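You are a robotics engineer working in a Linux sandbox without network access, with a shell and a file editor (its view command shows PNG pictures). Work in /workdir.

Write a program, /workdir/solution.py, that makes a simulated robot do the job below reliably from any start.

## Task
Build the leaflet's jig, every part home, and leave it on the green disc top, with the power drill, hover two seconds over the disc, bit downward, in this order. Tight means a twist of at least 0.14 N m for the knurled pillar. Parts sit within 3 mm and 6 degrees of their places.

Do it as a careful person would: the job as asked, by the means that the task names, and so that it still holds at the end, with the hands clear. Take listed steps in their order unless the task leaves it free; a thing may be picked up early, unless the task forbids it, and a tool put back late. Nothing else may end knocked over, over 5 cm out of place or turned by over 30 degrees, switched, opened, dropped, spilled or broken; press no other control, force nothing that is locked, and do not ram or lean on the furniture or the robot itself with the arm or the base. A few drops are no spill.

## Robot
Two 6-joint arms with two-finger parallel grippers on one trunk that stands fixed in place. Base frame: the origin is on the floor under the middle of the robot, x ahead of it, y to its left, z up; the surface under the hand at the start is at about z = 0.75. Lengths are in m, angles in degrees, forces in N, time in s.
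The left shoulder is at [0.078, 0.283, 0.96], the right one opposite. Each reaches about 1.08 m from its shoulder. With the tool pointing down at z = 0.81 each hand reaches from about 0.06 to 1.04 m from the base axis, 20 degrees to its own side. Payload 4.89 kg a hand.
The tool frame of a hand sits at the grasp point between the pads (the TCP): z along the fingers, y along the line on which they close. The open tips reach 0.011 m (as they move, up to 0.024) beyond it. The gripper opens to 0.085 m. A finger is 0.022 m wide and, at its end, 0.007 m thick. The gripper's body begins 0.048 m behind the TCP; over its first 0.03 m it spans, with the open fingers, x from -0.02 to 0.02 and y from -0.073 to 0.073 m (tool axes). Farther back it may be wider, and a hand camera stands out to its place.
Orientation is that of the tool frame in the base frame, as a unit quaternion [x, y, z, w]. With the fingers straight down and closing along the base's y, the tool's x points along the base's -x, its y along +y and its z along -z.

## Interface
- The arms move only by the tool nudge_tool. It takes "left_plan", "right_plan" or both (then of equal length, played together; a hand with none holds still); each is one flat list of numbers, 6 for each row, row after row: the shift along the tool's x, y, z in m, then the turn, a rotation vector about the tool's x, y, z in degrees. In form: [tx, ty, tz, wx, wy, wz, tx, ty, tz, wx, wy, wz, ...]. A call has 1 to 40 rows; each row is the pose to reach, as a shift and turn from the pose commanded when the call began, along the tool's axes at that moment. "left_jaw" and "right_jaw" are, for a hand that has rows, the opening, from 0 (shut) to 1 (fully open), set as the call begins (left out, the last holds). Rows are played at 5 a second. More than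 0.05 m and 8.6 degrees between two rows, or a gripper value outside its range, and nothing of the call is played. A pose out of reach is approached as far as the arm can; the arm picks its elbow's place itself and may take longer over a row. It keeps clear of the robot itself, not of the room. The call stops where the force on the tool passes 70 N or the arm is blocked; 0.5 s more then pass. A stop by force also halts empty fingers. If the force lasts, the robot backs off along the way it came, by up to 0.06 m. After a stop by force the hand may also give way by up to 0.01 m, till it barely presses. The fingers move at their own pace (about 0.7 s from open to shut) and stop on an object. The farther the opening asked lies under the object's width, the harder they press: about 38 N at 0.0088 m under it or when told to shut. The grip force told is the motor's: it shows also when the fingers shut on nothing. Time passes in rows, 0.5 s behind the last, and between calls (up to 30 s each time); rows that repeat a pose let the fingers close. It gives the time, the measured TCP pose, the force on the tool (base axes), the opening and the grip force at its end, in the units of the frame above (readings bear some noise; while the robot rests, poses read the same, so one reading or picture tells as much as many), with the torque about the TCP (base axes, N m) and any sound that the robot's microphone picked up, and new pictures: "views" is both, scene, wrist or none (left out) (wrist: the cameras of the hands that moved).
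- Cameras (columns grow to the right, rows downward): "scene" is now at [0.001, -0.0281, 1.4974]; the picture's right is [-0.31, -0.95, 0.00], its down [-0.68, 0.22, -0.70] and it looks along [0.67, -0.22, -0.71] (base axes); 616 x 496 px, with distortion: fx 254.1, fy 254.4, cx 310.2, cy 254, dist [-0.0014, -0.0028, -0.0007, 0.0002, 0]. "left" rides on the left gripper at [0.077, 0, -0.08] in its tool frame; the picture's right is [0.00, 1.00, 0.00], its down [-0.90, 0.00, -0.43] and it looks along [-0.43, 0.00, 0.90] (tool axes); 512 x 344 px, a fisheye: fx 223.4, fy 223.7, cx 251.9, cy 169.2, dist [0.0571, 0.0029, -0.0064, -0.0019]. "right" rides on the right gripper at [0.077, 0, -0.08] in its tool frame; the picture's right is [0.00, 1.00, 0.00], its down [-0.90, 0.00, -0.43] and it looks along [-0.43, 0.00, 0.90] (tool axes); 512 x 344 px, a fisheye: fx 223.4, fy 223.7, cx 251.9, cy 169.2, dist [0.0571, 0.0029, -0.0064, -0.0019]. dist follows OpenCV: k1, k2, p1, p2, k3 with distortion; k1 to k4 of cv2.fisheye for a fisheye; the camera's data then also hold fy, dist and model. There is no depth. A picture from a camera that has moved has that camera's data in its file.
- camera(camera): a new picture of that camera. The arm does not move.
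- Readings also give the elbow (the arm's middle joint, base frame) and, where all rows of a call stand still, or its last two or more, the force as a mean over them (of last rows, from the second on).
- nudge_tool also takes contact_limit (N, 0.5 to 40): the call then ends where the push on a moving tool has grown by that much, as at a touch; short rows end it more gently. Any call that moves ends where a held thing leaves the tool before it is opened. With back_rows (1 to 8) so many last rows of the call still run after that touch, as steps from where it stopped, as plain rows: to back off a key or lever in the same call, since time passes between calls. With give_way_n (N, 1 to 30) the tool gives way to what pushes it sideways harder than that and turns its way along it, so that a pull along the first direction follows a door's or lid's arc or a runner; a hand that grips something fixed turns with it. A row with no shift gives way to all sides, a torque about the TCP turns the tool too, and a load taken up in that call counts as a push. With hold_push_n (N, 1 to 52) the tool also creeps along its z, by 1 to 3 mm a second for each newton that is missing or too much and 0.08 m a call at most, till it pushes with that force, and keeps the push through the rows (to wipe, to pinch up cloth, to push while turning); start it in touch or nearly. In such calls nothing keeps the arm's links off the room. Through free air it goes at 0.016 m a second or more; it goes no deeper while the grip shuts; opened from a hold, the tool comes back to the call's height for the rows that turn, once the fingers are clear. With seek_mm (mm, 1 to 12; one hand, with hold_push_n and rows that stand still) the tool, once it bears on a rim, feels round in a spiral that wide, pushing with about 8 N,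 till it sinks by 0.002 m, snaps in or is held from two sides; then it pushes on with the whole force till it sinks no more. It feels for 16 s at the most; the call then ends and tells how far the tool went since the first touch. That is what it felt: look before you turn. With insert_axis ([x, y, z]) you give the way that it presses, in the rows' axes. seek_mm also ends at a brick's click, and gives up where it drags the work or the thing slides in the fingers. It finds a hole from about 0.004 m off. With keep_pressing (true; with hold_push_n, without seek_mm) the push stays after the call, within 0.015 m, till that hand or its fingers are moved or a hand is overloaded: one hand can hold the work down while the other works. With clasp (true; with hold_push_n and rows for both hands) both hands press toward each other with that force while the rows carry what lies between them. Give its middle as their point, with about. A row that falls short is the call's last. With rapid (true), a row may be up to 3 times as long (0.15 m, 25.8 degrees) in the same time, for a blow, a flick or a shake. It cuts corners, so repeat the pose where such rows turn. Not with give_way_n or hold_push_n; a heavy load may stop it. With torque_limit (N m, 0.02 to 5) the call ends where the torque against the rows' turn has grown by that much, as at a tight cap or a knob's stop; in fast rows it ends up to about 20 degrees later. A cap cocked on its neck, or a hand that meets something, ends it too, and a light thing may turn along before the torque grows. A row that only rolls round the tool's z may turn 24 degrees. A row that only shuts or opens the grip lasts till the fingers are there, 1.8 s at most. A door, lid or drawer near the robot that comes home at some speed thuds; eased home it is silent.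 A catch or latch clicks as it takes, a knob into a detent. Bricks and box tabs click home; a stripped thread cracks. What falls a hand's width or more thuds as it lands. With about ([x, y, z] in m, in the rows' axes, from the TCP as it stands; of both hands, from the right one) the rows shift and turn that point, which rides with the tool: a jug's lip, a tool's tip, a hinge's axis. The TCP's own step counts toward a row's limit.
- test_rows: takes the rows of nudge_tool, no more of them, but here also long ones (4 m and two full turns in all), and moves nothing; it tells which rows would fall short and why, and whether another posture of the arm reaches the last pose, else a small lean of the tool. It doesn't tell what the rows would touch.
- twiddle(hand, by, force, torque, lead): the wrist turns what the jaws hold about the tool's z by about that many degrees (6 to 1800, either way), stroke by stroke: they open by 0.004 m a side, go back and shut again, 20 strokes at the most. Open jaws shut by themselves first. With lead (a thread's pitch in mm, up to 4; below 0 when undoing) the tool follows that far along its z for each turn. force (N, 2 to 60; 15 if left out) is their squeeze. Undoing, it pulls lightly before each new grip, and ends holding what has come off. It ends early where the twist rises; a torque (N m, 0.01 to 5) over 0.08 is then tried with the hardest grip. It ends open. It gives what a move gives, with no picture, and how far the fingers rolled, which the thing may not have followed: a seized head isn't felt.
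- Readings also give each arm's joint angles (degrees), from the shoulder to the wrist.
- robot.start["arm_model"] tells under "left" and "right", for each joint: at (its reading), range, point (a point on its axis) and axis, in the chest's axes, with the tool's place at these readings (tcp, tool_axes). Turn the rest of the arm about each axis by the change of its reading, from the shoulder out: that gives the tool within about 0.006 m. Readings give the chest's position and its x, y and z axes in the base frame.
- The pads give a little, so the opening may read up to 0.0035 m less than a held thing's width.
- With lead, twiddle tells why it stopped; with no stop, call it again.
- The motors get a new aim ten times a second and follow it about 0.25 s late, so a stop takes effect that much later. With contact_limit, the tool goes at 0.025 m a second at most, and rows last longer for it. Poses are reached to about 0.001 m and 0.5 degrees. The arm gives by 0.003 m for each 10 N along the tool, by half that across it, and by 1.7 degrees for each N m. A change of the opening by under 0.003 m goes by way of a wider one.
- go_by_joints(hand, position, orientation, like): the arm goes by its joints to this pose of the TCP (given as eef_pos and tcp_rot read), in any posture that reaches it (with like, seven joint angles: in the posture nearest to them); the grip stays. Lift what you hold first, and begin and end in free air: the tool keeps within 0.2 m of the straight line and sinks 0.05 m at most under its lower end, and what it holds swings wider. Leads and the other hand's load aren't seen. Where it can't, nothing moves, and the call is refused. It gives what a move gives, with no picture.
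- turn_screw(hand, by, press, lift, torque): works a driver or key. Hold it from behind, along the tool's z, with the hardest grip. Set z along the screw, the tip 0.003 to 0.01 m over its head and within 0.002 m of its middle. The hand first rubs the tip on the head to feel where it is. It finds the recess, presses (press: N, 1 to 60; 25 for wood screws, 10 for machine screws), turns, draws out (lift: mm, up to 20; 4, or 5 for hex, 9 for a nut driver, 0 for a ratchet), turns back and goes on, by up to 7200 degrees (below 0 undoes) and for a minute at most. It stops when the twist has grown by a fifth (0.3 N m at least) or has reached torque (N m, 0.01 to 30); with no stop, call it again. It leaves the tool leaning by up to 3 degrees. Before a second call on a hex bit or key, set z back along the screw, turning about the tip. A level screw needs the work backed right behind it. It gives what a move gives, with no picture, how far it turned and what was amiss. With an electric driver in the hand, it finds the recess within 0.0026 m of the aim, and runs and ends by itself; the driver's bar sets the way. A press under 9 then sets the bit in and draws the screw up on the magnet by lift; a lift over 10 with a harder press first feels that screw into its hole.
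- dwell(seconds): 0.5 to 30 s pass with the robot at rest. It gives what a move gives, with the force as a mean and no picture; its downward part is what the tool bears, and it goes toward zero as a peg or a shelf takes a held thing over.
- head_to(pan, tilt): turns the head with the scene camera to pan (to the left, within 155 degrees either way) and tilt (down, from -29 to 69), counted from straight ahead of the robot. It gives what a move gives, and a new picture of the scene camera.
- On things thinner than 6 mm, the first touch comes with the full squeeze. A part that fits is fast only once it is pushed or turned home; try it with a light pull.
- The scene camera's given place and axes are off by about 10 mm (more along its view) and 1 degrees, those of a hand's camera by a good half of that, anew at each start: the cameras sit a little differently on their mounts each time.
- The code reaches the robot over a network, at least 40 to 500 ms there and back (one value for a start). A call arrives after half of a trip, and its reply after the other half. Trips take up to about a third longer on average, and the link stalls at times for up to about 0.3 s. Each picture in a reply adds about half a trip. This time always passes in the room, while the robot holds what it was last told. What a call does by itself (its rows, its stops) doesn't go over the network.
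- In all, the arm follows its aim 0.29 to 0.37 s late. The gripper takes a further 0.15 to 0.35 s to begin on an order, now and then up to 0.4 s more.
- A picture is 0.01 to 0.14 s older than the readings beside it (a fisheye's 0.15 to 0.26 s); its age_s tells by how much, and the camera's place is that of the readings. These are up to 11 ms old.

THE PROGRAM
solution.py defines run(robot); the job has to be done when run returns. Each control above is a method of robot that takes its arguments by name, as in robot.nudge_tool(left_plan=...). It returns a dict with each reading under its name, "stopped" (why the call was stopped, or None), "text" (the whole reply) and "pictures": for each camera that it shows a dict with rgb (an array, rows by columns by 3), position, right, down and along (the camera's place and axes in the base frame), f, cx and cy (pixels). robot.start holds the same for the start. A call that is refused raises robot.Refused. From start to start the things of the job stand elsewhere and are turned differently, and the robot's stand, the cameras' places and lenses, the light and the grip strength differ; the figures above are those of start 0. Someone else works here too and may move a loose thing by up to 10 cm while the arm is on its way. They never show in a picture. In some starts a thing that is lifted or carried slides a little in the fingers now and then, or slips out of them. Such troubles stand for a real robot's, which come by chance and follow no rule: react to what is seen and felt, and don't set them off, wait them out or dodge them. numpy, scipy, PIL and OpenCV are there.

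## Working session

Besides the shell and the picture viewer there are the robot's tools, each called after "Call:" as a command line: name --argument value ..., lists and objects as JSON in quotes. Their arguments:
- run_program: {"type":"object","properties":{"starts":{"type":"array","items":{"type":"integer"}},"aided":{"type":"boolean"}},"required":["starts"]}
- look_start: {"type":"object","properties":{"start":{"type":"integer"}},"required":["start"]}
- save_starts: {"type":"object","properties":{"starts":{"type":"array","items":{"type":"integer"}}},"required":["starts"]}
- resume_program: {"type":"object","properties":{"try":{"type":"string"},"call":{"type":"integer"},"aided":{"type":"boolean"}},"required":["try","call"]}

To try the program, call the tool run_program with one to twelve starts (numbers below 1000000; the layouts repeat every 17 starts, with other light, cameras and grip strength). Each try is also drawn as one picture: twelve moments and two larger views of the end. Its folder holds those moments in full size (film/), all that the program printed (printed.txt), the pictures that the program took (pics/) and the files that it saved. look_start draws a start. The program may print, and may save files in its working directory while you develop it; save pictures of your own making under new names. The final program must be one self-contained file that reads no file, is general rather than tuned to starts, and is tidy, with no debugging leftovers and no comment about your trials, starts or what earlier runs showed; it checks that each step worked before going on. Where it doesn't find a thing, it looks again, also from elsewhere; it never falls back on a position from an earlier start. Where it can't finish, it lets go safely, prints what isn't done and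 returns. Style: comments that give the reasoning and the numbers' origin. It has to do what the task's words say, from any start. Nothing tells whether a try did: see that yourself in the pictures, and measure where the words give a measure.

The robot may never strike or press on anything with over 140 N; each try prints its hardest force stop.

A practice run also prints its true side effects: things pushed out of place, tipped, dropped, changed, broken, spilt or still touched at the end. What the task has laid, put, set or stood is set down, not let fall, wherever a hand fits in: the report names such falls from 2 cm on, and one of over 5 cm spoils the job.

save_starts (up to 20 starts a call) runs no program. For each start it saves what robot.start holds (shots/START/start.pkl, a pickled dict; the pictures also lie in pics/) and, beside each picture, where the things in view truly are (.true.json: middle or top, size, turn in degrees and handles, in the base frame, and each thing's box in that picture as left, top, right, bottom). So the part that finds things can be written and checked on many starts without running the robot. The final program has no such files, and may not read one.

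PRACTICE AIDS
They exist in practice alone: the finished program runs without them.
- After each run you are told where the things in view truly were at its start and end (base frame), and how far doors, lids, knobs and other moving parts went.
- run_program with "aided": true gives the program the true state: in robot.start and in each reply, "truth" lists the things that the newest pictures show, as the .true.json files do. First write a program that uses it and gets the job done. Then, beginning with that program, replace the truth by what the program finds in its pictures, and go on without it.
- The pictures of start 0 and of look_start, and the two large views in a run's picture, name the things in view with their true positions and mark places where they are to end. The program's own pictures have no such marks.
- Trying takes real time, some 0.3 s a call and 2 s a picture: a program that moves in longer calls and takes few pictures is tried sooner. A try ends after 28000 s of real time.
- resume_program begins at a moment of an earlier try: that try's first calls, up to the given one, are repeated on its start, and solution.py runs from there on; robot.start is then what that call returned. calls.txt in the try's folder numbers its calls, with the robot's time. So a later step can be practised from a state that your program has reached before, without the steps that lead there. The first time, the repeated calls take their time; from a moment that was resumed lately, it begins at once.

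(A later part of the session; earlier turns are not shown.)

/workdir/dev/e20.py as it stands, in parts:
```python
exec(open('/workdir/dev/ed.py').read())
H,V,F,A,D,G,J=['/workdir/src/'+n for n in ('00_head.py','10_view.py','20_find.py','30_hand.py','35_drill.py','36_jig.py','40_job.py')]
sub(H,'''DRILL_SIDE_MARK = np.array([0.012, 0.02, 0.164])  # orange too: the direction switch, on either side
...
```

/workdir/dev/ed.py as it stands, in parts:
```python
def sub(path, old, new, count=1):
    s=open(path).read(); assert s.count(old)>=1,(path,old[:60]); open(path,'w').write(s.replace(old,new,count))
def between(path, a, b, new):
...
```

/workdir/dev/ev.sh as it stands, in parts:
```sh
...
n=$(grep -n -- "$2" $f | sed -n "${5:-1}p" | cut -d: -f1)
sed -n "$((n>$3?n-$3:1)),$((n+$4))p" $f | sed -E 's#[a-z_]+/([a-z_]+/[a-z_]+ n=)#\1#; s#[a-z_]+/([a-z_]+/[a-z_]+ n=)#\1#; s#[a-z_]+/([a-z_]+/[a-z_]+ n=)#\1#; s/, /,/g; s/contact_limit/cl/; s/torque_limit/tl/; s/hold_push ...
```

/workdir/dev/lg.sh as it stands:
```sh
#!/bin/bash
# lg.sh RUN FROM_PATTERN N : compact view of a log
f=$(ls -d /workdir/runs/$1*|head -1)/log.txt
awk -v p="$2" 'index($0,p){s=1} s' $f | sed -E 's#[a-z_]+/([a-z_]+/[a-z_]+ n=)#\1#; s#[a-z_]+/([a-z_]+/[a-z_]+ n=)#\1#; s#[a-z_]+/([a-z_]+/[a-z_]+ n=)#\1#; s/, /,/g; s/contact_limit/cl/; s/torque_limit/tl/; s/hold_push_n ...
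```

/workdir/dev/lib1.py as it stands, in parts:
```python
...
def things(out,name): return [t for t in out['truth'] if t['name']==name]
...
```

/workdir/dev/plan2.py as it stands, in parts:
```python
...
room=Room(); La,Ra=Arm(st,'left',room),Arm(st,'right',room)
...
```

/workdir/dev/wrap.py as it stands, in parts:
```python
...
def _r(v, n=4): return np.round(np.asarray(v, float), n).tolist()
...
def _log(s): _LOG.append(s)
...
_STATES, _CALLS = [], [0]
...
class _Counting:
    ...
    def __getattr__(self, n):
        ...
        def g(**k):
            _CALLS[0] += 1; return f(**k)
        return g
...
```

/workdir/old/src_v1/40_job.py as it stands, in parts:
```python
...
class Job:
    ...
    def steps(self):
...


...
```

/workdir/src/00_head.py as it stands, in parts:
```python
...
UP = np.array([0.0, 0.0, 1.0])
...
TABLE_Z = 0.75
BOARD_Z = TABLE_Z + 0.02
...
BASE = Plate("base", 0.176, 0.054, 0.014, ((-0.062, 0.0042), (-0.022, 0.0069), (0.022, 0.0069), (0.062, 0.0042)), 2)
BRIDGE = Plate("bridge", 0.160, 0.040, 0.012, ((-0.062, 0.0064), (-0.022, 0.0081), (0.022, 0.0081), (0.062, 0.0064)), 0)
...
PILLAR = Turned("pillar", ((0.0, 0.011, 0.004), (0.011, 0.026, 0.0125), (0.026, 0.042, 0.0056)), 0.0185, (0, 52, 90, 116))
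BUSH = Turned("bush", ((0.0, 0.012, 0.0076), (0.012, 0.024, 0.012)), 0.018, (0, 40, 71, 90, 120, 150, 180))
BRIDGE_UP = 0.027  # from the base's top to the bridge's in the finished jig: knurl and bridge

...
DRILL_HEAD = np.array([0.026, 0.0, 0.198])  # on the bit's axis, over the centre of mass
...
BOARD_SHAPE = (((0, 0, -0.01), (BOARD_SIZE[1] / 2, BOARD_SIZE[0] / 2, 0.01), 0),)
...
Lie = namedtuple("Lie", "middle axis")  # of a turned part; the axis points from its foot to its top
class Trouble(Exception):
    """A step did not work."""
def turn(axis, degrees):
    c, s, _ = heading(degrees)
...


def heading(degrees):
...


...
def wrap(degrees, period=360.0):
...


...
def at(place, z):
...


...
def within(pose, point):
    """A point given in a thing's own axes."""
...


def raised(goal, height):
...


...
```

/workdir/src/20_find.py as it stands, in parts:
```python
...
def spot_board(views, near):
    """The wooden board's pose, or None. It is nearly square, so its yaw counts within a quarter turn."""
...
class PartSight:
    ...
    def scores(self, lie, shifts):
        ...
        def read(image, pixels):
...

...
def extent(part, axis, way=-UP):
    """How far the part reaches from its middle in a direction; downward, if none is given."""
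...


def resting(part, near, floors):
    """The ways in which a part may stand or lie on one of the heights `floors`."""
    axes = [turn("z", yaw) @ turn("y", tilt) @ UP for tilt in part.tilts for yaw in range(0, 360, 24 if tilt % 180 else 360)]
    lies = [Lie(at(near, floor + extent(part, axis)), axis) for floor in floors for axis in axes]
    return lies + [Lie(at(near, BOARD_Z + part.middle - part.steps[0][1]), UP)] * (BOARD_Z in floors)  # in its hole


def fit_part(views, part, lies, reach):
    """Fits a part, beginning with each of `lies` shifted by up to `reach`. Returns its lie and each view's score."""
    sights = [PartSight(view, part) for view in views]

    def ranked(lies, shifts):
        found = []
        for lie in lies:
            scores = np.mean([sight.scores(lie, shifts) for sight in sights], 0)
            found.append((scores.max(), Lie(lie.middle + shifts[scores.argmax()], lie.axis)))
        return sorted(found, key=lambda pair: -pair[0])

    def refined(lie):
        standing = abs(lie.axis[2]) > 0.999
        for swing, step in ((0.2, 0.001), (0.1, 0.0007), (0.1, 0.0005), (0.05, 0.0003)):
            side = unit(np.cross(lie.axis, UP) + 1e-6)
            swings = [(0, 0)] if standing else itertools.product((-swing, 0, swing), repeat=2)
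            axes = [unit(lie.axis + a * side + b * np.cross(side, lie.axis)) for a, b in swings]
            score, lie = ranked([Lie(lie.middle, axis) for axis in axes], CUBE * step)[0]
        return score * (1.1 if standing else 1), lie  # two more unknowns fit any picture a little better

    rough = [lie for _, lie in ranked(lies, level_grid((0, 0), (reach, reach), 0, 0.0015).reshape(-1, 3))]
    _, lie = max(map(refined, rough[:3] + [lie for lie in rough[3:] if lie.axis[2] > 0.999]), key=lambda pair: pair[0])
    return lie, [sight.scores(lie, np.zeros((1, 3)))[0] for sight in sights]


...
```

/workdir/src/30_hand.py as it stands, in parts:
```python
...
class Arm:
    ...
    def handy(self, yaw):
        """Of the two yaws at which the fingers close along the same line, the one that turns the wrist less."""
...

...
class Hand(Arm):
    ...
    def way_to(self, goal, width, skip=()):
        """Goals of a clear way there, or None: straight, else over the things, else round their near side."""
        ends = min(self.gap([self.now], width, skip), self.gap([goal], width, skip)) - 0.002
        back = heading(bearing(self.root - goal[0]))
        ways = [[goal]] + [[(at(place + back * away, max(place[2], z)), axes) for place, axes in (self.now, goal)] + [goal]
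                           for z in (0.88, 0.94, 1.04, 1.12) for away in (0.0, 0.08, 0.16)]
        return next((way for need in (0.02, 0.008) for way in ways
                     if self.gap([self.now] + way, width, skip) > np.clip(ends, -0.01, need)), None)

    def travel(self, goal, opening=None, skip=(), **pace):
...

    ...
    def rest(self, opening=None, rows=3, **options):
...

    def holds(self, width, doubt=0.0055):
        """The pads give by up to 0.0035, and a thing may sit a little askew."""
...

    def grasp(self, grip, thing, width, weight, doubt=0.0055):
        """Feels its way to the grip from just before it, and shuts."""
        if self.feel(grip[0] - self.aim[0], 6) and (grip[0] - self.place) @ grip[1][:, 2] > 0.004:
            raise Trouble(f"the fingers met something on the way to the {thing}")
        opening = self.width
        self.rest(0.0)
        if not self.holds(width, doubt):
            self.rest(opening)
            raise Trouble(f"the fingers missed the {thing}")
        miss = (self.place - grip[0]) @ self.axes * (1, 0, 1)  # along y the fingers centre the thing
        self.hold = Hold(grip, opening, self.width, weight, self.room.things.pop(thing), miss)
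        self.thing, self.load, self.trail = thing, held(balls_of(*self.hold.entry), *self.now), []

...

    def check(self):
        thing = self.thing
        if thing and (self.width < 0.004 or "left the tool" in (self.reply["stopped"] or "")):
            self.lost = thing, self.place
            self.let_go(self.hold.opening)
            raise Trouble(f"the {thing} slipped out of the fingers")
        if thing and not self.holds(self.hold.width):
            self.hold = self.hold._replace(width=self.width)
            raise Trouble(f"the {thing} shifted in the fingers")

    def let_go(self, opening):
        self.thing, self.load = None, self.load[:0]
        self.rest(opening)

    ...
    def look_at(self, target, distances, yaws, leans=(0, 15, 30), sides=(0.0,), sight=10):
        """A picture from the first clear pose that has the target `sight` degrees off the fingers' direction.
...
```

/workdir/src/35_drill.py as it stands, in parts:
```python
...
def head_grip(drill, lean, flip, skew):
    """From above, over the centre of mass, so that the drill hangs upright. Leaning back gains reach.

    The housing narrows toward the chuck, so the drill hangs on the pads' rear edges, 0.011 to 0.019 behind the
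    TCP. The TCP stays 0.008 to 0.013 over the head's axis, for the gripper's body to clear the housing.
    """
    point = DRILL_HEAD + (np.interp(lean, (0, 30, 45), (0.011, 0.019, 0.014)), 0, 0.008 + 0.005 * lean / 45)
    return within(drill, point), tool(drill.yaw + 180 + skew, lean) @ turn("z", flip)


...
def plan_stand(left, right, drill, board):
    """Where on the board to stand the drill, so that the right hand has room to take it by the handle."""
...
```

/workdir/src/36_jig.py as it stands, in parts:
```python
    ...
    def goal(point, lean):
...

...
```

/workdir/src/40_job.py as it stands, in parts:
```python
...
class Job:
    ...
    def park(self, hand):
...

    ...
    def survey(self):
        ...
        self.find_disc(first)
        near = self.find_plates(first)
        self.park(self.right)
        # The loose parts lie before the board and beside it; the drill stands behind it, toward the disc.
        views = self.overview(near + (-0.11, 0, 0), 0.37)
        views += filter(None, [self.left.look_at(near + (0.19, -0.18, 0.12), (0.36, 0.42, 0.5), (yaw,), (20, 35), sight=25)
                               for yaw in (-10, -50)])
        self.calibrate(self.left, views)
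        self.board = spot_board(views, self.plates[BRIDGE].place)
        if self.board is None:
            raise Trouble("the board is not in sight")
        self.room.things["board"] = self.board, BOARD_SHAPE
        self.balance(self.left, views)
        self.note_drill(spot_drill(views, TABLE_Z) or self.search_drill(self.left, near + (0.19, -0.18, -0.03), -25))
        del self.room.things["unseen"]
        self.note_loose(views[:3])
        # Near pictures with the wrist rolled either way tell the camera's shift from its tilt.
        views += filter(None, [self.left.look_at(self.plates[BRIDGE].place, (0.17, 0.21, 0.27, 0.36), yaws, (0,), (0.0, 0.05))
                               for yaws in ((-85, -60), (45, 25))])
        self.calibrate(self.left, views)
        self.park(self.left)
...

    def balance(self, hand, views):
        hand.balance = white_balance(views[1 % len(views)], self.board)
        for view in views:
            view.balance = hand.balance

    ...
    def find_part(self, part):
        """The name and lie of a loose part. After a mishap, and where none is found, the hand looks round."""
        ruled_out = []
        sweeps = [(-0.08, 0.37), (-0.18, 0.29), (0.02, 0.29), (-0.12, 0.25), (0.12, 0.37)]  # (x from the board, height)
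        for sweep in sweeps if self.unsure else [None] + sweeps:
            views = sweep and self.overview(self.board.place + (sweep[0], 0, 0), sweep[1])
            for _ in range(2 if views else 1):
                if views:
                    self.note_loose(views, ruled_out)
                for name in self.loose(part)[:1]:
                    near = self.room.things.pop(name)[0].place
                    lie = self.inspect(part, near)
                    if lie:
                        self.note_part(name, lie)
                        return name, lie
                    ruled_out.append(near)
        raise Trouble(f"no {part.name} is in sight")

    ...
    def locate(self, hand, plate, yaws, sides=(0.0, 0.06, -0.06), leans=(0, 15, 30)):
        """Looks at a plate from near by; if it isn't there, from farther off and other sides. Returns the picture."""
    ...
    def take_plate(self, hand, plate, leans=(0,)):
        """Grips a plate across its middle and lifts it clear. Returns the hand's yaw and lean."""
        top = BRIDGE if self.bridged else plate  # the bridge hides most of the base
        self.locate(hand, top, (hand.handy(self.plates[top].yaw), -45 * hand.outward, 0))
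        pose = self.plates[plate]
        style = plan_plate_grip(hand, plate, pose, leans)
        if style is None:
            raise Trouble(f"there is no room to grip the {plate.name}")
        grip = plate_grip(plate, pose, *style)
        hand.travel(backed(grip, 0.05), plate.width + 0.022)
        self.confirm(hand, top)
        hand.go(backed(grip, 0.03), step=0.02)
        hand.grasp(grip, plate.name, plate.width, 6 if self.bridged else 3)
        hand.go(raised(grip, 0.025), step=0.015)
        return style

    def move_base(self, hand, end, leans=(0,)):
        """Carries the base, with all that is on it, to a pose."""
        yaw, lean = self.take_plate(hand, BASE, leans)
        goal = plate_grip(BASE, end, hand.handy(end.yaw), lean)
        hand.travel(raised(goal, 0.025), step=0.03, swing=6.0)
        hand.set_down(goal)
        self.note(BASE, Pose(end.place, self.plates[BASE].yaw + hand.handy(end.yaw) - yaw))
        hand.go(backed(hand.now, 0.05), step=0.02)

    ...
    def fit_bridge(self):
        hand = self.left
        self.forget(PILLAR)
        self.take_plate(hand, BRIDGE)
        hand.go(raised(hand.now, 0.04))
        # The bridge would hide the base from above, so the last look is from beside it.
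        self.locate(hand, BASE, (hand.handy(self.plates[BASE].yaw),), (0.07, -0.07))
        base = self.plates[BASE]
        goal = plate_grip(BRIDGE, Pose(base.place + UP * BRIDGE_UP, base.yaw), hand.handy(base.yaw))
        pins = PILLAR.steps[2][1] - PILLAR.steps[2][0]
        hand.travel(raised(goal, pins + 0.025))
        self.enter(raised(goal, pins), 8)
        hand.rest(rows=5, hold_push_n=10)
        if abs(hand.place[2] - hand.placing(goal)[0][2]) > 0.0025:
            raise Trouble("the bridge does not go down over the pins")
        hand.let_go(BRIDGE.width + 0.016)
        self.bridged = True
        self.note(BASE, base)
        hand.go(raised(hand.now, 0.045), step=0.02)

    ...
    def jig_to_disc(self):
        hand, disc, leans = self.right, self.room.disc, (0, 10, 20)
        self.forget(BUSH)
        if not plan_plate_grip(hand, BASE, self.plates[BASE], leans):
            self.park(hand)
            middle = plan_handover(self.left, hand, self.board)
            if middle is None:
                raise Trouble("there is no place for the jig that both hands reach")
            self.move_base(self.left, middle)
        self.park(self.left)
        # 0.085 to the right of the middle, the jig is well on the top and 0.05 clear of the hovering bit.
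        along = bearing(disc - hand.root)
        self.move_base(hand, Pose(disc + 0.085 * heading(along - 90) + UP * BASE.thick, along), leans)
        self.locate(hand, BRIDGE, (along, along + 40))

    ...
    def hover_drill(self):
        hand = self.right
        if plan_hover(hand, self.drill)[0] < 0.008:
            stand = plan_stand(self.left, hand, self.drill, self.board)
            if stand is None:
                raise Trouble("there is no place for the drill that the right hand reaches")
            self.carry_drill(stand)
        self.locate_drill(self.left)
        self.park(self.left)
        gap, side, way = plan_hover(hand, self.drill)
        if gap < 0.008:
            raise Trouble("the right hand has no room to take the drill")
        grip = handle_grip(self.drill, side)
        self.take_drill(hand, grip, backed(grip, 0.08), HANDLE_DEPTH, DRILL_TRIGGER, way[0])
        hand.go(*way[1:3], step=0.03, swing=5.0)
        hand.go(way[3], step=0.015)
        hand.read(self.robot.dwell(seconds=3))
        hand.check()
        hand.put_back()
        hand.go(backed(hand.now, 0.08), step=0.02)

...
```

```bash
cd /workdir && grep -h "since the first touch" runs/018_start*/log.txt runs/017_start*/log.txt | sed -E 's/.*(fit_[a-z]+)[^ ]* .*p=\[([^]]*)\].*since the first touch/\1 \2/' | cut -c1-230; grep -n -B3 -A1 "did not find its hole" runs/018_start5/log.txt | cut -c1-330
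```

```text
fit_bush 0.7027, 0.3423, 0.8342: [0.0002, 0.0028, -0.0129]', 'stopped in row 4 (left hand): it sank and bears again, or is held from two sides; the commanded pose is now the measured one']
fit_bush 0.6979, 0.2976, 0.8372: [0.0001, 0.0001, -0.0008]', 'heard: snap', 'stopped in row 4 (left hand): it sank and bears again, or is held from two sides; the commanded pose is now the measured one']
fit_pillar 0.8162, 0.3267, 0.8125: [0.0003, 0.0027, -0.0017]']
fit_bush 0.8168, 0.2848, 0.8352: [-0.0015, -0.0028, -0.012]', 'heard: snap', 'stopped in row 4 (left hand): it sank and bears again, or is held from two sides; the commanded pose is now the measured one']
fit_bush 0.8171, 0.2412, 0.8365: [-0.0013, -0.0015, -0.0119]', 'heard: snap', 'stopped in row 4 (left hand): it sank and bears again, or is held from two sides; the commanded pose is now the measured one']
fit_pillar 0.8168, 0.2145, 0.8145: [-0.0011, -0.0005, -0.0055]', 'stopped in row 4 (left hand): it sank and bears again, or is held from two sides; the commanded pose is now the measured one']
fit_pillar 0.8119, 0.0917, 0.8176: [-0.0001, 0.0001, -0.0054]', 'stopped in row 4 (left hand): it sank and bears again, or is held from two sides; the commanded pose is now the measured one']
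fit_pillar 0.8112, 0.0917, 0.8184: [-0.0022, -0.0003, -0.0059]', 'stopped in row 4 (left hand): it sank and bears again, or is held from two sides; the commanded pose is now the measured one']
fit_pillar 0.8096, 0.0956, 0.818: [-0.0032, 0.0041, -0.0006]']
fit_bush 0.824, 0.1758, 0.8363: [-0.0013, -0.0031, -0.0119]', 'heard: snap', 'stopped in row 4 (left hand): it sank and bears again, or is held from two sides; the commanded pose is now the measured one']
fit_bush 0.8186, 0.1337, 0.8343: [-0.0014, -0.0016, -0.0117]', 'stopped in row 4 (left hand): it sank and bears again, or is held from two sides; the commanded pose is now the measured one']
fit_pillar 0.8703, 0.315, 0.8151: [0.0026, -0.001, -0.0059]', 'stopped in row 4 (left hand): it sank and bears again, or is held from two sides; the commanded pose is now the measured one']
fit_pillar 0.8546, 0.1973, 0.818: [-0.0001, 0.0039, -0.0002]']
fit_pillar 0.8506, 0.1904, 0.816: [-0.0024, -0.0018, -0.0059]', 'stopped in row 4 (left hand): it sank and bears again, or is held from two sides; the commanded pose is now the measured one']
fit_pillar 0.7871, 0.2111, 0.8157: [-0.0024, 0.0052, -0.0018]']
fit_bush 0.8132, 0.2928, 0.8361: [-0.0001, -0.0002, -0.0008]', 'heard: snap', 'stopped in row 4 (left hand): it sank and bears again, or is held from two sides; the commanded pose is now the measured one']
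fit_bush 0.7993, 0.2519, 0.8364: [-0.0023, -0.0015, -0.0119]', 'heard: snap', 'stopped in row 4 (left hand): it sank and bears again, or is held from two sides; the commanded pose is now the measured one']
fit_pillar 0.8216, 0.2205, 0.8166: [0.0017, 0.003, -0.0067]', 'stopped in row 4 (left hand): it sank and bears again, or is held from two sides; the commanded pose is now the measured one']
fit_pillar 0.8184, 0.096, 0.8172: [-0.002, -0.0034, -0.0059]', 'stopped in row 4 (left hand): it sank and bears again, or is held from two sides; the commanded pose is now the measured one']
fit_bush 0.8223, 0.1793, 0.836: [-0.0032, -0.0017, -0.0119]', 'heard: snap', 'stopped in row 4 (left hand): it sank and bears again, or is held from two sides; the commanded pose is now the measured one']
fit_bush 0.8221, 0.1352, 0.8341: [-0.0005, -0.0002, -0.0006]', 'stopped in row 4 (left hand): it sank and bears again, or is held from two sides; the commanded pose is now the measured one']
fit_pillar 0.8659, 0.3169, 0.8151: [0.0004, -0.0006, -0.0059]', 'stopped in row 4 (left hand): it sank and bears again, or is held from two sides; the commanded pose is now the measured one']
fit_pillar 0.8579, 0.1925, 0.8159: [-0.0014, -0.0026, -0.0058]', 'stopped in row 4 (left hand): it sank and bears again, or is held from two sides; the commanded pose is now the measured one']
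185-277.1 l fit_pillar/enter/go n=4  p=[0.8545, 0.193, 0.8306] yaw=29.7 lean=0.0 F=[0.1, 0.6, -0.2] T=[0.0, 0.0, -0.01] w=0.0242 g=33.8 
186-278.8 l fit_pillar/enter/feel/go n=12 {'contact_limit': 4} p=[0.8546, 0.1925, 0.8231] yaw=29.7 lean=0.2 F=[-0.6, -0.4, -0.9] T=[0.01, -0.01, 0.02] w=0.0242 g=33.8 ["stopped in row 5 (left hand): the force on the tool changed by as much as was asked; the commanded pose now lies on the row's line, as far along as the tool got"
187-296.7 l fit_pillar/enter/rest n=4 {'hold_push_n': 6, 'seek_mm': 4} p=[0.8546, 0.1973, 0.818] yaw=29.4 lean=0.3 F=[-0.9, -0.5, 4.9] T=[0.07, -0.07, -0.02] w=0.0242 g=33.6 ['the left tool went since the first touch: [-0.0001, 0.0039, -0.0002]']
188:!!!! fit pillar: the pillar did not find its hole
189-301.2 l recover/withdraw/put_back/go n=18  p=[0.7093, 0.2889, 0.9379] yaw=0.6 lean=0.5 F=[-0.7, 0.1, -1.1] T=[-0.01, -0.01, 0.01] w=0.0242 g=33.9 
```

```bash
cd /workdir && for r in 018_start0 018_start1 018_start4; do echo == $r; dev/lg.sh $r "==== hover_drill" 200 175 | grep -E "spot_drill \[|grasp/rest|take_drill/rest|set_down/go|cl': 16|let_go|TRUE power|hover_drill/go" | sed -E 's/ \["stopped.*//; s/^ +//'; done; grep -h "fit_part" runs/01[78]*/log.txt | grep "tilt 0 " | awk '{print $4}' | sort | tr -d '\n'
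```

```text
== 018_start0
spot_drill [0.8608,0.1397,0.75] 172.1 
541.7 l grasp/rest n=3 0.0 p=[0.8246,0.1457,0.9562] yaw=-7.8 lean=0.2 F=[-0.0,0.1,0.1] T=[0.01,0.03,0.01] w=0.0585 g=37.8 
545.5 l take_drill/rest n=3  p=[0.825,0.1459,0.9924] yaw=-7.8 lean=0.2 F=[-0.0,-0.1,-17.0] T=[0.06,0.25,-0.03] w=0.0585 g=37.4 
551.2 l set_down/go n=2  p=[0.579,0.3236,0.9909] yaw=-28.8 lean=0.2 F=[0.2,-0.5,-16.4] T=[0.11,0.19,-0.01] w=0.0585 g=37.5 
553.7 l feel/go n=10 {'cl': 16} p=[0.5781,0.3228,0.9763] yaw=-28.8 lean=0.1 F=[1.2,0.3,-15.2] T=[0.12,0.1,-0.04] w=0.0585 g=37.2
555.5 l let_go/rest n=3 0.085 p=[0.5781,0.3227,0.9763] yaw=-28.8 lean=0.1 F=[-0.0,-0.2,-2.6] T=[0.01,0.01,0.03] w=0.085 g=0.1 
TRUE power drill [0.611,0.305,0.908] yaw 152.0 tilt 180
spot_drill [0.6092,0.3038,0.77] 151.6 
579.4 r grasp/rest n=3 0.0 p=[0.6133,0.3,0.8699] yaw=61.5 lean=67.9 F=[2.0,-2.3,0.2] T=[-0.08,-0.22,0.2] w=0.0487 g=35.6 
583.0 r take_drill/rest n=3  p=[0.6112,0.3021,0.8991] yaw=61.6 lean=68.1 F=[-0.6,0.1,-16.8] T=[-0.27,-0.42,0.0] w=0.0484 g=36.0 
591.0 r hover_drill/go n=32  p=[0.7521,-0.3778,1.3174] yaw=45.3 lean=79.6 F=[-0.4,-0.2,-16.8] T=[-0.39,-0.17,-0.02] w=0.0463 g=36.8 
593.0 r hover_drill/go n=6  p=[0.7892,-0.5175,1.3516] yaw=89.8 lean=89.7 F=[0.2,-0.1,-16.8] T=[-0.33,-0.07,-0.01] w=0.0463 g=36.6 
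595.2 r hover_drill/go n=7  p=[0.7882,-0.5164,1.2709] yaw=-225.2 lean=89.9 F=[-0.3,-0.3,-17.1] T=[-0.31,-0.08,0.0] w=0.0463 g=37.0 
613.3 r set_down/go n=2  p=[0.6133,0.2999,0.8852] yaw=61.9 lean=67.9 F=[0.7,0.6,-17.5] T=[-0.29,-0.34,-0.01] w=0.0449 g=32.3 
615.3 r feel/go n=11 {'cl': 16} p=[0.6132,0.3,0.8788] yaw=61.8 lean=68.2 F=[0.8,1.2,-10.4] T=[-0.21,-0.54,-0.02] w=0.0449 g=32.3
618.6 r let_go/rest n=3 0.085 p=[0.6125,0.2999,0.8775] yaw=61.8 lean=68.3 F=[-0.1,0.2,-1.3] T=[0.04,0.0,-0.04] w=0.0853 g=0.1 
620.4 r hover_drill/go n=5  p=[0.578,0.2355,0.9063] yaw=61.8 lean=68.3 F=[-0.2,-0.1,-0.7] T=[0.03,0.01,0.02] w=0.0853 g=0.1 
TRUE power drill [0.608,0.306,0.908] yaw 151.0 tilt 180
spot_drill [0.607,0.3043,0.77] 150.9 
641.6 l grasp/rest n=3 0.0 p=[0.5751,0.3233,0.9764] yaw=-28.9 lean=0.3 F=[0.2,0.1,0.1] T=[0.0,-0.02,-0.02] w=0.0583 g=37.3 
644.5 l take_drill/rest n=3  p=[0.5751,0.3229,0.9936] yaw=-28.9 lean=0.4 F=[-0.1,-0.1,-17.1] T=[0.07,0.21,0.01] w=0.0583 g=37.7 
651.4 l set_down/go n=3  p=[0.8246,0.1454,0.9714] yaw=-7.7 lean=0.1 F=[-0.4,0.3,-16.7] T=[0.03,0.22,-0.01] w=0.0583 g=37.7 
654.2 l feel/go n=11 {'cl': 16} p=[0.8247,0.146,0.9566] yaw=-7.7 lean=0.4 F=[-0.2,0.1,-13.3] T=[0.09,0.01,-0.03] w=0.0583 g=37.6
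657.0 l let_go/rest n=3 0.085 p=[0.8238,0.1462,0.9555] yaw=-7.7 lean=0.4 F=[-0.3,-0.0,-1.6] T=[0.0,-0.03,-0.02] w=0.0853 g=0.0 
== 018_start1
spot_drill [0.9793,0.0632,0.75] 175.7 
508.4 l grasp/rest n=3 0.0 p=[0.9386,0.0663,0.9598] yaw=-3.9 lean=19.8 F=[-0.2,-2.2,0.3] T=[-0.02,-0.01,0.02] w=0.0587 g=21.6 
512.8 l take_drill/rest n=3  p=[0.9384,0.0676,0.9954] yaw=-3.9 lean=19.5 F=[-0.0,0.0,-17.1] T=[0.02,0.27,0.0] w=0.0587 g=22.3 
519.0 l set_down/go n=2  p=[0.6801,0.3304,0.9935] yaw=-48.3 lean=19.9 F=[-0.1,-0.3,-16.7] T=[0.22,0.2,0.0] w=0.0587 g=21.5 
521.5 l feel/go n=10 {'cl': 16} p=[0.6802,0.3296,0.9798] yaw=-48.4 lean=20.6 F=[0.2,-1.0,-14.3] T=[0.16,0.1,-0.01] w=0.0587 g=21.9
524.2 l let_go/rest n=3 0.085 p=[0.6801,0.3291,0.979] yaw=-48.4 lean=20.6 F=[-0.2,0.3,-1.7] T=[-0.01,-0.02,-0.01] w=0.0854 g=0.1 
TRUE power drill [0.706,0.3,0.908] yaw 132.0 tilt 180
spot_drill [0.7072,0.3011,0.77] 131.5 
547.1 r grasp/rest n=3 0.0 p=[0.7103,0.2972,0.8706] yaw=41.9 lean=67.8 F=[1.0,-2.1,-0.1] T=[-0.06,-0.09,0.07] w=0.0489 g=21.4 
550.4 r take_drill/rest n=3  p=[0.709,0.2989,0.9004] yaw=41.8 lean=67.8 F=[-0.2,-0.0,-16.9] T=[-0.38,-0.35,-0.02] w=0.0489 g=21.3 
557.5 r hover_drill/go n=32  p=[0.8643,-0.378,1.3336] yaw=36.1 lean=86.0 F=[0.4,1.0,-17.1] T=[-0.34,-0.21,0.02] w=0.0477 g=19.1 
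559.6 r hover_drill/go n=3  p=[0.8767,-0.432,1.3502] yaw=47.8 lean=89.6 F=[0.2,0.6,-17.2] T=[-0.24,-0.16,-0.01] w=0.0477 g=18.4 
561.6 r hover_drill/go n=7  p=[0.8753,-0.4327,1.269] yaw=47.8 lean=89.6 F=[0.7,0.0,-16.7] T=[-0.25,-0.14,-0.01] w=0.0477 g=18.4 
578.7 r set_down/go n=2  p=[0.709,0.297,0.8835] yaw=41.6 lean=67.8 F=[-0.8,0.7,-17.6] T=[-0.35,-0.31,0.01] w=0.0473 g=18.4 
581.0 r feel/go n=10 {'cl': 16} p=[0.7091,0.2974,0.8733] yaw=41.6 lean=68.1 F=[-1.5,1.1,-10.8] T=[-0.36,-0.42,0.02] w=0.0473 g=17.7
584.1 r let_go/rest n=3 0.085 p=[0.709,0.2981,0.8721] yaw=41.6 lean=68.0 F=[-0.2,0.2,-1.7] T=[-0.02,-0.03,0.01] w=0.0847 g=0.1 
585.8 r hover_drill/go n=5  p=[0.6541,0.2476,0.902] yaw=41.5 lean=67.9 F=[0.0,0.2,-0.8] T=[-0.01,-0.02,-0.01] w=0.0847 g=0.0 
TRUE power drill [0.705,0.302,0.908] yaw 132.0 tilt 180
spot_drill [0.7057,0.3027,0.77] 131.1 
605.8 l grasp/rest n=3 0.0 p=[0.6779,0.333,0.9792] yaw=-48.8 lean=19.9 F=[-1.2,-1.9,-0.0] T=[0.04,-0.01,0.0] w=0.0585 g=21.3 
608.9 l take_drill/rest n=3  p=[0.6784,0.3351,0.9961] yaw=-48.9 lean=19.6 F=[0.1,-0.2,-16.9] T=[0.25,0.21,0.04] w=0.0585 g=21.1 
616.2 l set_down/go n=3  p=[0.9401,0.0663,0.9745] yaw=-4.4 lean=19.7 F=[0.3,0.3,-17.1] T=[0.02,0.28,-0.01] w=0.0585 g=21.9 
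619.1 l feel/go n=11 {'cl': 16} p=[0.9373,0.0665,0.9591] yaw=-4.4 lean=20.5 F=[-0.3,-0.6,-14.5] T=[0.03,0.16,-0.01] w=0.0585 g=22.1
621.6 l let_go/rest n=3 0.085 p=[0.9375,0.0661,0.958] yaw=-4.4 lean=20.5 F=[-0.1,-0.0,-1.6] T=[0.0,-0.01,-0.01] w=0.0848 g=0.1 
== 018_start4
spot_drill [0.9705,-0.0506,0.75] 164.2 
693.3 l grasp/rest n=3 0.0 p=[0.928,-0.0395,0.9595] yaw=-15.8 lean=30.0 F=[0.1,-2.3,0.1] T=[0.02,0.02,-0.01] w=0.0585 g=32.5 
698.0 l take_drill/rest n=3  p=[0.9269,-0.0374,0.9973] yaw=-15.8 lean=29.9 F=[-0.0,0.1,-16.7] T=[0.07,0.24,0.03] w=0.0585 g=32.6 
703.8 l set_down/go n=2  p=[0.6762,0.1808,0.995] yaw=-40.0 lean=29.8 F=[0.4,-0.8,-16.7] T=[0.21,0.22,0.0] w=0.0585 g=31.8 
706.5 l feel/go n=11 {'cl': 16} p=[0.6755,0.1811,0.9795] yaw=-40.1 lean=30.3 F=[1.5,1.2,-12.9] T=[0.03,0.03,0.03] w=0.0585 g=32.8
710.0 l let_go/rest n=3 0.085 p=[0.6742,0.1813,0.9784] yaw=-40.1 lean=30.2 F=[0.2,0.1,-1.7] T=[0.01,-0.05,0.02] w=0.0851 g=0.1 
TRUE power drill [0.707,0.155,0.908] yaw 140.0 tilt 180
spot_drill [0.7083,0.1548,0.77] 139.9 
731.4 r grasp/rest n=3 0.0 p=[0.7141,0.152,0.8707] yaw=49.7 lean=68.0 F=[-2.2,0.2,0.1] T=[-0.1,-0.13,-0.02] w=0.0484 g=31.3 
734.8 r take_drill/rest n=3  p=[0.714,0.1513,0.9] yaw=49.6 lean=68.1 F=[-0.0,-0.1,-17.1] T=[-0.28,-0.41,-0.01] w=0.0484 g=31.8 
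742.9 r hover_drill/go n=32  p=[0.8038,-0.5221,1.3246] yaw=32.3 lean=82.0 F=[-0.2,0.3,-16.7] T=[-0.38,-0.17,0.02] w=0.0471 g=26.8 
744.9 r hover_drill/go n=5  p=[0.8303,-0.6344,1.3529] yaw=-68.0 lean=90.2 F=[0.7,-0.3,-17.9] T=[-0.28,-0.1,0.03] w=0.0471 g=27.3 
747.1 r hover_drill/go n=7  p=[0.8306,-0.6335,1.2721] yaw=-68.0 lean=90.2 F=[0.2,0.4,-17.8] T=[-0.29,-0.08,-0.04] w=0.0471 g=26.9 
765.1 r set_down/go n=2  p=[0.7132,0.1523,0.8842] yaw=49.9 lean=67.8 F=[-0.1,0.1,-17.9] T=[-0.28,-0.36,0.02] w=0.0471 g=26.8 
767.4 r feel/go n=10 {'cl': 16} p=[0.7132,0.1533,0.8741] yaw=49.9 lean=68.1 F=[0.0,0.5,-12.2] T=[-0.34,-0.47,0.01] w=0.0471 g=26.8
769.8 r let_go/rest n=3 0.085 p=[0.7131,0.1533,0.874] yaw=49.9 lean=68.1 F=[-0.1,-0.0,-2.6] T=[0.02,-0.03,-0.03] w=0.0852 g=0.1 
771.8 r hover_drill/go n=6  p=[0.6652,0.0968,0.9031] yaw=49.9 lean=68.1 F=[0.0,-0.2,0.0] T=[-0.02,-0.02,0.0] w=0.0852 g=0.0 
TRUE power drill [0.707,0.156,0.908] yaw 140.0 tilt 180
spot_drill [0.7086,0.1565,0.77] 139.6 
791.5 l grasp/rest n=3 0.0 p=[0.6736,0.1845,0.9789] yaw=-40.5 lean=29.6 F=[0.4,0.1,0.0] T=[0.03,0.04,-0.04] w=0.0583 g=32.4 
794.7 l take_drill/rest n=3  p=[0.6734,0.1861,0.9963] yaw=-40.6 lean=29.6 F=[0.1,0.1,-16.9] T=[0.22,0.24,-0.01] w=0.0583 g=32.3 
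801.6 l set_down/go n=3  p=[0.9274,-0.0385,0.972] yaw=-16.0 lean=29.8 F=[0.7,0.1,-16.7] T=[0.07,0.3,-0.02] w=0.0583 g=32.9 
804.2 l feel/go n=10 {'cl': 16} p=[0.9252,-0.0397,0.9604] yaw=-16.1 lean=30.6 F=[-1.9,-0.4,-11.7] T=[0.03,0.19,-0.02] w=0.0583 g=32.4
807.9 l let_go/rest n=3 0.085 p=[0.9246,-0.0399,0.9594] yaw=-16.1 lean=30.5 F=[-0.2,-0.1,-1.8] T=[-0.02,0.02,0.04] w=0.0852 g=0.1 
0.7664]0.7667]0.7671]0.7671]0.7672]0.7673]0.7681]0.7683]0.7683]0.7685]0.7687]0.768]0.7691]0.7692]0.7694]0.7695]0.7696]0.7698]0.7698]0.7701]0.7701]0.7703]0.7708]0.7712]0.7714]0.7716]0.7719]0.7722]0.7767]0.776]0.7771]0.7772]0.7779]0.777]0.777]0.7788]0.77]0.7882]0.7887]0.7888]0.7888]
```

```bash
cd /workdir && for f in runs/0*/log.txt; do grep -n -B2 -E "left the tool|shifted in" $f | grep -E "^[0-9]+[-:][0-9.]+ [lr] " | sed -E "s#^#$(basename $(dirname $f)) #; s#[a-z_]+/([a-z_]+/[a-z_]+ n=)#\1#; s/ T=\[[^]]*\]//; s/yaw=[^ ]* //; s/; the commanded.*//; s/ \((left|right) hand\)//" | cut -c1-210; done | grep -v "grasp/rest" | head -60
```

```text
012_start0 122-189.3 l take_part/go n=4  p=[0.5537, 0.3532, 0.8455] lean=0.1 F=[-0.7, 0.4, -0.1] w=0.0247 g=38.1 
012_start0 123:192.4 l fit_pillar/locate/travel/go n=11  p=[0.7458, 0.3175, 0.936] lean=0.3 F=[-2.0, -1.6, 1.7] w=0.0 g=19.4 ['heard: thud', 'stopped in row 10: the held thing left the tool
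013_start5 55-60.3 l take_plate/go n=3  p=[0.8645, 0.2099, 0.8155] lean=0.5 F=[-0.3, -0.2, -2.3] w=0.054 g=33.4 
013_start5 56:63.4 l set_down/go n=5  p=[0.8649, 0.2582, 0.8078] lean=0.1 F=[-0.7, 0.1, 0.9] w=0.0 g=27.5 ['stopped in row 5: the held thing left the tool
013_start5 72-86.5 l make_room/take_plate/feel/go n=11 {'contact_limit': 6} p=[0.865, 0.2525, 0.791] lean=0.1 F=[-0.3, 0.2, 0.1] w=0.0761 g=0.0 
013_start5 74:91.0 l take_plate/go n=3  p=[0.8648, 0.2527, 0.8158] lean=0.2 F=[-0.1, 0.2, -0.7] w=0.0 g=27.3 ['stopped in row 3: the held thing left the tool
013_start5 192:260.0 l travel/go n=12  p=[0.5788, 0.2575, 0.8345] lean=0.4 F=[-0.4, 0.2, -0.6] w=0.0002 g=27.3 ['stopped in row 1: the held thing left the tool
013_start7 334-419.4 l fetch_drill/lift_drill/rest n=3  p=[0.9651, 0.0041, 0.999] lean=44.7 F=[-0.2, 0.0, -17.1] w=0.0595 g=33.7 
013_start7 335-428.0 l carry_drill/go n=39  p=[0.8156, 0.1271, 0.9985] lean=44.3 F=[-0.5, 0.0, -16.9] w=0.0582 g=28.6 
013_start7 336:428.9 l carry_drill/go n=39  p=[0.8159, 0.1268, 1.0016] lean=44.5 F=[-0.2, -0.1, 0.3] w=0.0001 g=13.6 ['stopped in row 1: the held thing left the tool
017_start0 73-96.4 l take_part/go n=4  p=[0.5547, 0.354, 0.8474] lean=0.3 F=[-0.9, -0.1, -0.6] w=0.0248 g=38.1 
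017_start0 74:98.8 l fit_pillar/locate/travel/go n=6  p=[0.7644, 0.3201, 0.8706] lean=0.3 F=[0.4, 0.5, 0.1] w=0.0 g=30.3 ['stopped in row 6: the held thing left the tool
017_start0 383:574.6 l recover/put_back/go n=21  p=[0.5285, 0.2275, 0.8575] lean=0.2 F=[-0.5, -0.3, -0.1] w=0.0001 g=26.7 ['stopped in row 15: the held thing left the tool
018_start0 198-321.3 l take_plate/go n=3  p=[0.5662, 0.2558, 0.8189] lean=0.3 F=[-0.5, -0.6, -2.0] w=0.0398 g=37.7 
018_start0 199-322.7 l fit_bridge/go n=2  p=[0.5663, 0.2555, 0.859] lean=0.5 F=[-0.1, -0.7, 0.3] w=0.0299 g=0.0 
018_start0 201:323.5 l recover/put_back/go n=5  p=[0.5664, 0.2555, 0.8588] lean=0.6 F=[-0.1, -0.4, 0.4] w=0.0 g=29.9 ['stopped in row 1: the held thing left the tool
018_start5 57-77.8 l fit_pillar/take_plate/go n=3  p=[0.8646, 0.2128, 0.816] lean=0.2 F=[0.0, -0.6, -3.2] w=0.0541 g=34.3 
018_start5 58:80.0 l fit_pillar/travel/go n=3  p=[0.8663, 0.2556, 0.8166] lean=0.2 F=[0.6, -1.0, 0.7] w=0.0001 g=27.2 ['stopped in row 3: the held thing left the tool
018_start5 146-229.4 l enter/go n=4  p=[0.859, 0.1933, 0.8324] lean=0.2 F=[0.2, -0.8, 3.9] w=0.0121 g=33.5 
018_start5 366-542.7 l jig_to_disc/take_plate/go n=3  p=[0.8585, 0.2553, 0.8143] lean=0.2 F=[-0.1, -0.6, -7.3] w=0.0541 g=33.4 
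018_start5 367-549.6 l jig_to_disc/travel/go n=26  p=[0.7528, 0.1594, 0.8173] lean=0.0 F=[0.8, 0.0, 3.5] w=0.0408 g=32.5 
```

```bash
cd /workdir && cat > dev/e21.py <<'EOF'
exec(open('/workdir/dev/ed.py').read())
H,V,F,A,D,G,J=['/workdir/src/'+n for n in ('00_head.py','10_view.py','20_find.py','30_hand.py','35_drill.py','36_jig.py','40_job.py')]
between(D,'    The housing narrows toward','    return within(drill, point)','''    The housing narrows toward the chuck, so the drill hangs on the pads' rear edges, 0.011 to 0.018 behind the
    TCP. Beyond a lean of 35 degrees the TCP must stay over the bit's axis, for the gripper's body to clear it.
    """
    point = DRILL_HEAD + (np.interp(lean, (0, 30, 40), (0.012, 0.015, 0.018)), 0, np.interp(lean, (35, 45), (0.003, 0.009)))
''')
# standing parts: the height is the support's
between(F,'def resting','def fit_part','''def resting(part, near, floors):
    """The ways in which a part may stand or lie on one of the heights `floors`, or stand in a hole there."""
    axes = [turn("z", yaw) @ turn("y", tilt) @ UP for tilt in part.tilts for yaw in range(0, 360, 24 if tilt % 180 else 360)]
    sunk = [floor - part.steps[0][1] for floor in floors if floor > TABLE_Z]
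    sunk += [floor - THREAD_DEPTH for floor in floors if floor > BOARD_Z and part is PILLAR]
    return ([Lie(at(near, floor + extent(part, axis)), axis) for floor in floors for axis in axes]
            + [Lie(at(near, foot + part.middle), UP) for foot in sunk])


''')
sub(F,'''    return lie, [sight.scores(lie, np.zeros((1, 3)))[0] for sight in sights]
''','''    scores = [sight.scores(lie, np.zeros((1, 3)))[0] for sight in sights]
    if lie.axis[2] > 0.999:  # the pictures give the height within 0.003; what it stands on gives it better
        heights = [other.middle[2] for other in lies if other.axis[2] > 0.999]
        lie = Lie(at(lie.middle, min(heights, key=lambda z: abs(z - lie.middle[2]))), UP)
    return lie, scores
''')
sub(H,'''BRIDGE_UP = 0.027''','''THREAD_DEPTH = 0.006  # a pillar drops this far into the base before its thread bears
BRIDGE_UP = 0.027''')
# hand
sub(A,'''    def grasp(self, grip, thing, width, weight, doubt=0.0055):
        """Feels its way to the grip from just before it, and shuts."""''','''    def grasp(self, grip, thing, width, weight, doubt=0.0055, shut=0.0):
        """Feels its way to the grip from just before it, and shuts the fingers toward the opening `shut`."""''')
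sub(A,'''        self.rest(0.0)
        if not self.holds(width, doubt):''','''        self.rest(shut)
        if not self.holds(width, doubt):''')
between(A,'    def check(self):','    def let_go','''    def check(self):
        thing = self.thing
        if thing is None or self.holds(self.hold.width):
            return
        self.rest()  # the fingers may still be on their way
        if self.width > 0.004 and self.holds(self.width):
            self.hold = self.hold._replace(width=self.width)
            raise Trouble(f"the {thing} shifted in the fingers")
        self.lost = thing, self.place
        self.let_go(self.hold.opening)
        raise Trouble(f"the {thing} slipped out of the fingers")

''')
between(A,'        ways = [[goal]] +','        return next((way for need','''        ways = [[goal]] + [[(at(self.place + (goal[0] - self.place) * t, goal[0][2]), goal[1]), goal] for t in (0.5, 0.35, 0.2)]
        ways += [[(at(place + back * away, max(place[2], z)), axes) for place, axes in (self.now, goal)] + [goal]
                 for z in (0.86, 0.89, 0.92, 0.96, 1.04, 1.12) for away in (0.0, 0.08, 0.16)]
''')
sub(A,'straight, else over the things, else round their near side."""','straight, else slantwise up, over the things or round them."""')
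sub(J,'''        hand.grasp(grip, plate.name, plate.width, 6 if self.bridged else 3)
''','''        # 0.0095 under the width gives the full grip. If the base slips, the fingers then can't seize the bridge.
        hand.grasp(grip, plate.name, plate.width, 6 if self.bridged else 3, shut=plate.width - 0.0095)
''')
sub(J,'''        hand.travel(raised(goal, 0.025), step=0.03, swing=6.0)
''','''        hand.travel(raised(goal, 0.025), swing=6.0)
''')
sub(J,'''        # The bridge would hide the base from above, so the last look is from beside it.
        self.locate(hand, BASE, (hand.handy(self.plates[BASE].yaw),), (0.07, -0.07))
''','''        # The bridge would hide the base from above, so the last look is from beside it, over the board's middle.
        place, yaw = self.plates[BASE].place, hand.handy(self.plates[BASE].yaw)
        self.locate(hand, BASE, (yaw,), np.array([0.075, -0.075]) * np.sign((self.board.place - place) @ heading(yaw + 90)))
''')
sub(J,'''        self.board = spot_board(views, self.plates[BRIDGE].place)
        if self.board is None:
            raise Trouble("the board is not in sight")
        self.room.things["board"] = self.board, BOARD_SHAPE
''','''        self.locate_board(near, views)
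''')
sub(J,'''    def balance(self, hand, views):''','''    def locate_board(self, near, views=()):
        """The board lies loose, so it is sought anew before anything is stood on it."""
        views = list(views)
        for yaw in (0, -45, 30, -80):
            if yaw or not views:
                views += filter(None, [self.left.look_at(near, (0.33, 0.4, 0.48), (yaw,))])
            board = views and spot_board(views, near)
            if board:
                self.board = board
                self.room.things["board"] = board, BOARD_SHAPE
                return
        raise Trouble("the board is not in sight")

    def balance(self, hand, views):''')
sub(J,'''            for _ in range(2 if views else 1):
''','''            if views and sweep is sweeps[0]:
                self.locate_board(self.board.place, views)
            for _ in range(2 if views else 1):
''')
sub(J,'''            self.park(hand)
            middle = plan_handover''','''            self.park(hand)
            self.locate_board(self.board.place)
            middle = plan_handover''')
sub(J,'''            stand = plan_stand(''','''            self.park(hand)
            self.locate_board(self.board.place)
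            stand = plan_stand(''')
sub('/workdir/dev/wrap.py','''            _CALLS[0] += 1; return f(**k)''','''            _CALLS[0] += 1; o = f(**k)
            if n == 'dwell':
                for c in ('scene', 'right'):
                    q = self._r.camera(camera=c)
                    for t in q.get('truth') or []:
                        if 'drill' in t['name'] and 'bush' not in t['name']: _log(f"        HOVER {t['name']} {t.get('centre')} yaw {t.get('yaw')} tilt {t.get('tilt')}")
            return o''')
EOF
python3 dev/e21.py && OMP_NUM_THREADS=1 python3 dev/plan2.py | cut -c1-80 && ./build.sh dev
```

```text
0 [-0.032  0.042] 136 left (0, 0, 0) hover gap 0.036 side 1 direct -1.000 links 
1 [-0.033  0.041] 131 left (20, 0, 0) hover gap 0.025 side 1 direct -1.000 links
2 [-0.03   0.044] 144 left (25, 0, 0) hover gap 0.036 side 1 direct -1.000 links
3 [-0.033  0.042] 133 left (0, 0, 0) hover gap 0.036 side 1 direct -1.000 links 
4 [-0.031  0.043] 140 right (25, 0, 0) hover gap 0.017 side 1 direct -1.000 link
5 [-0.031  0.044] 142 left (35, 180, 0) hover gap 0.036 side 1 direct -1.000 lin
6 [-0.032  0.042] 136 left (0, 0, 0) hover gap 0.028 side 1 direct -1.000 links 
7 [-0.001 -0.037] -86 right (30, 0, 0) hover gap 0.036 side -1 direct -1.000 lin
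8 [-0.034  0.041] 127 left (35, 180, 0) hover gap 0.036 side 1 direct -1.000 lin
9 [-0.033  0.042] 133 left (20, 0, 0) hover gap 0.026 side 1 direct -1.000 links
10 [-0.033  0.042] 133 left (15, 0, 0) hover gap 0.036 side 1 direct -1.000 link
11 [-0.033  0.042] 133 left (10, 0, 0) hover gap 0.036 side 1 direct -1.000 link
12 [-0.033  0.042] 132 left (15, 0, 0) hover gap 0.036 side 1 direct -1.000 link
13 [-0.032  0.042] 135 left (15, 0, 0) hover gap 0.036 side 1 direct -1.000 link
14 [-0.03   0.045] 146 left (0, 0, 0) hover gap 0.017 side 1 direct -1.000 links
15 [-0.033  0.042] 132 left (10, 0, 0) hover gap 0.036 side 1 direct -1.000 link
16 [-0.032  0.042] 136 left (15, 0, 0) hover gap 0.036 side 1 direct -1.000 link
1720 solution.py
```

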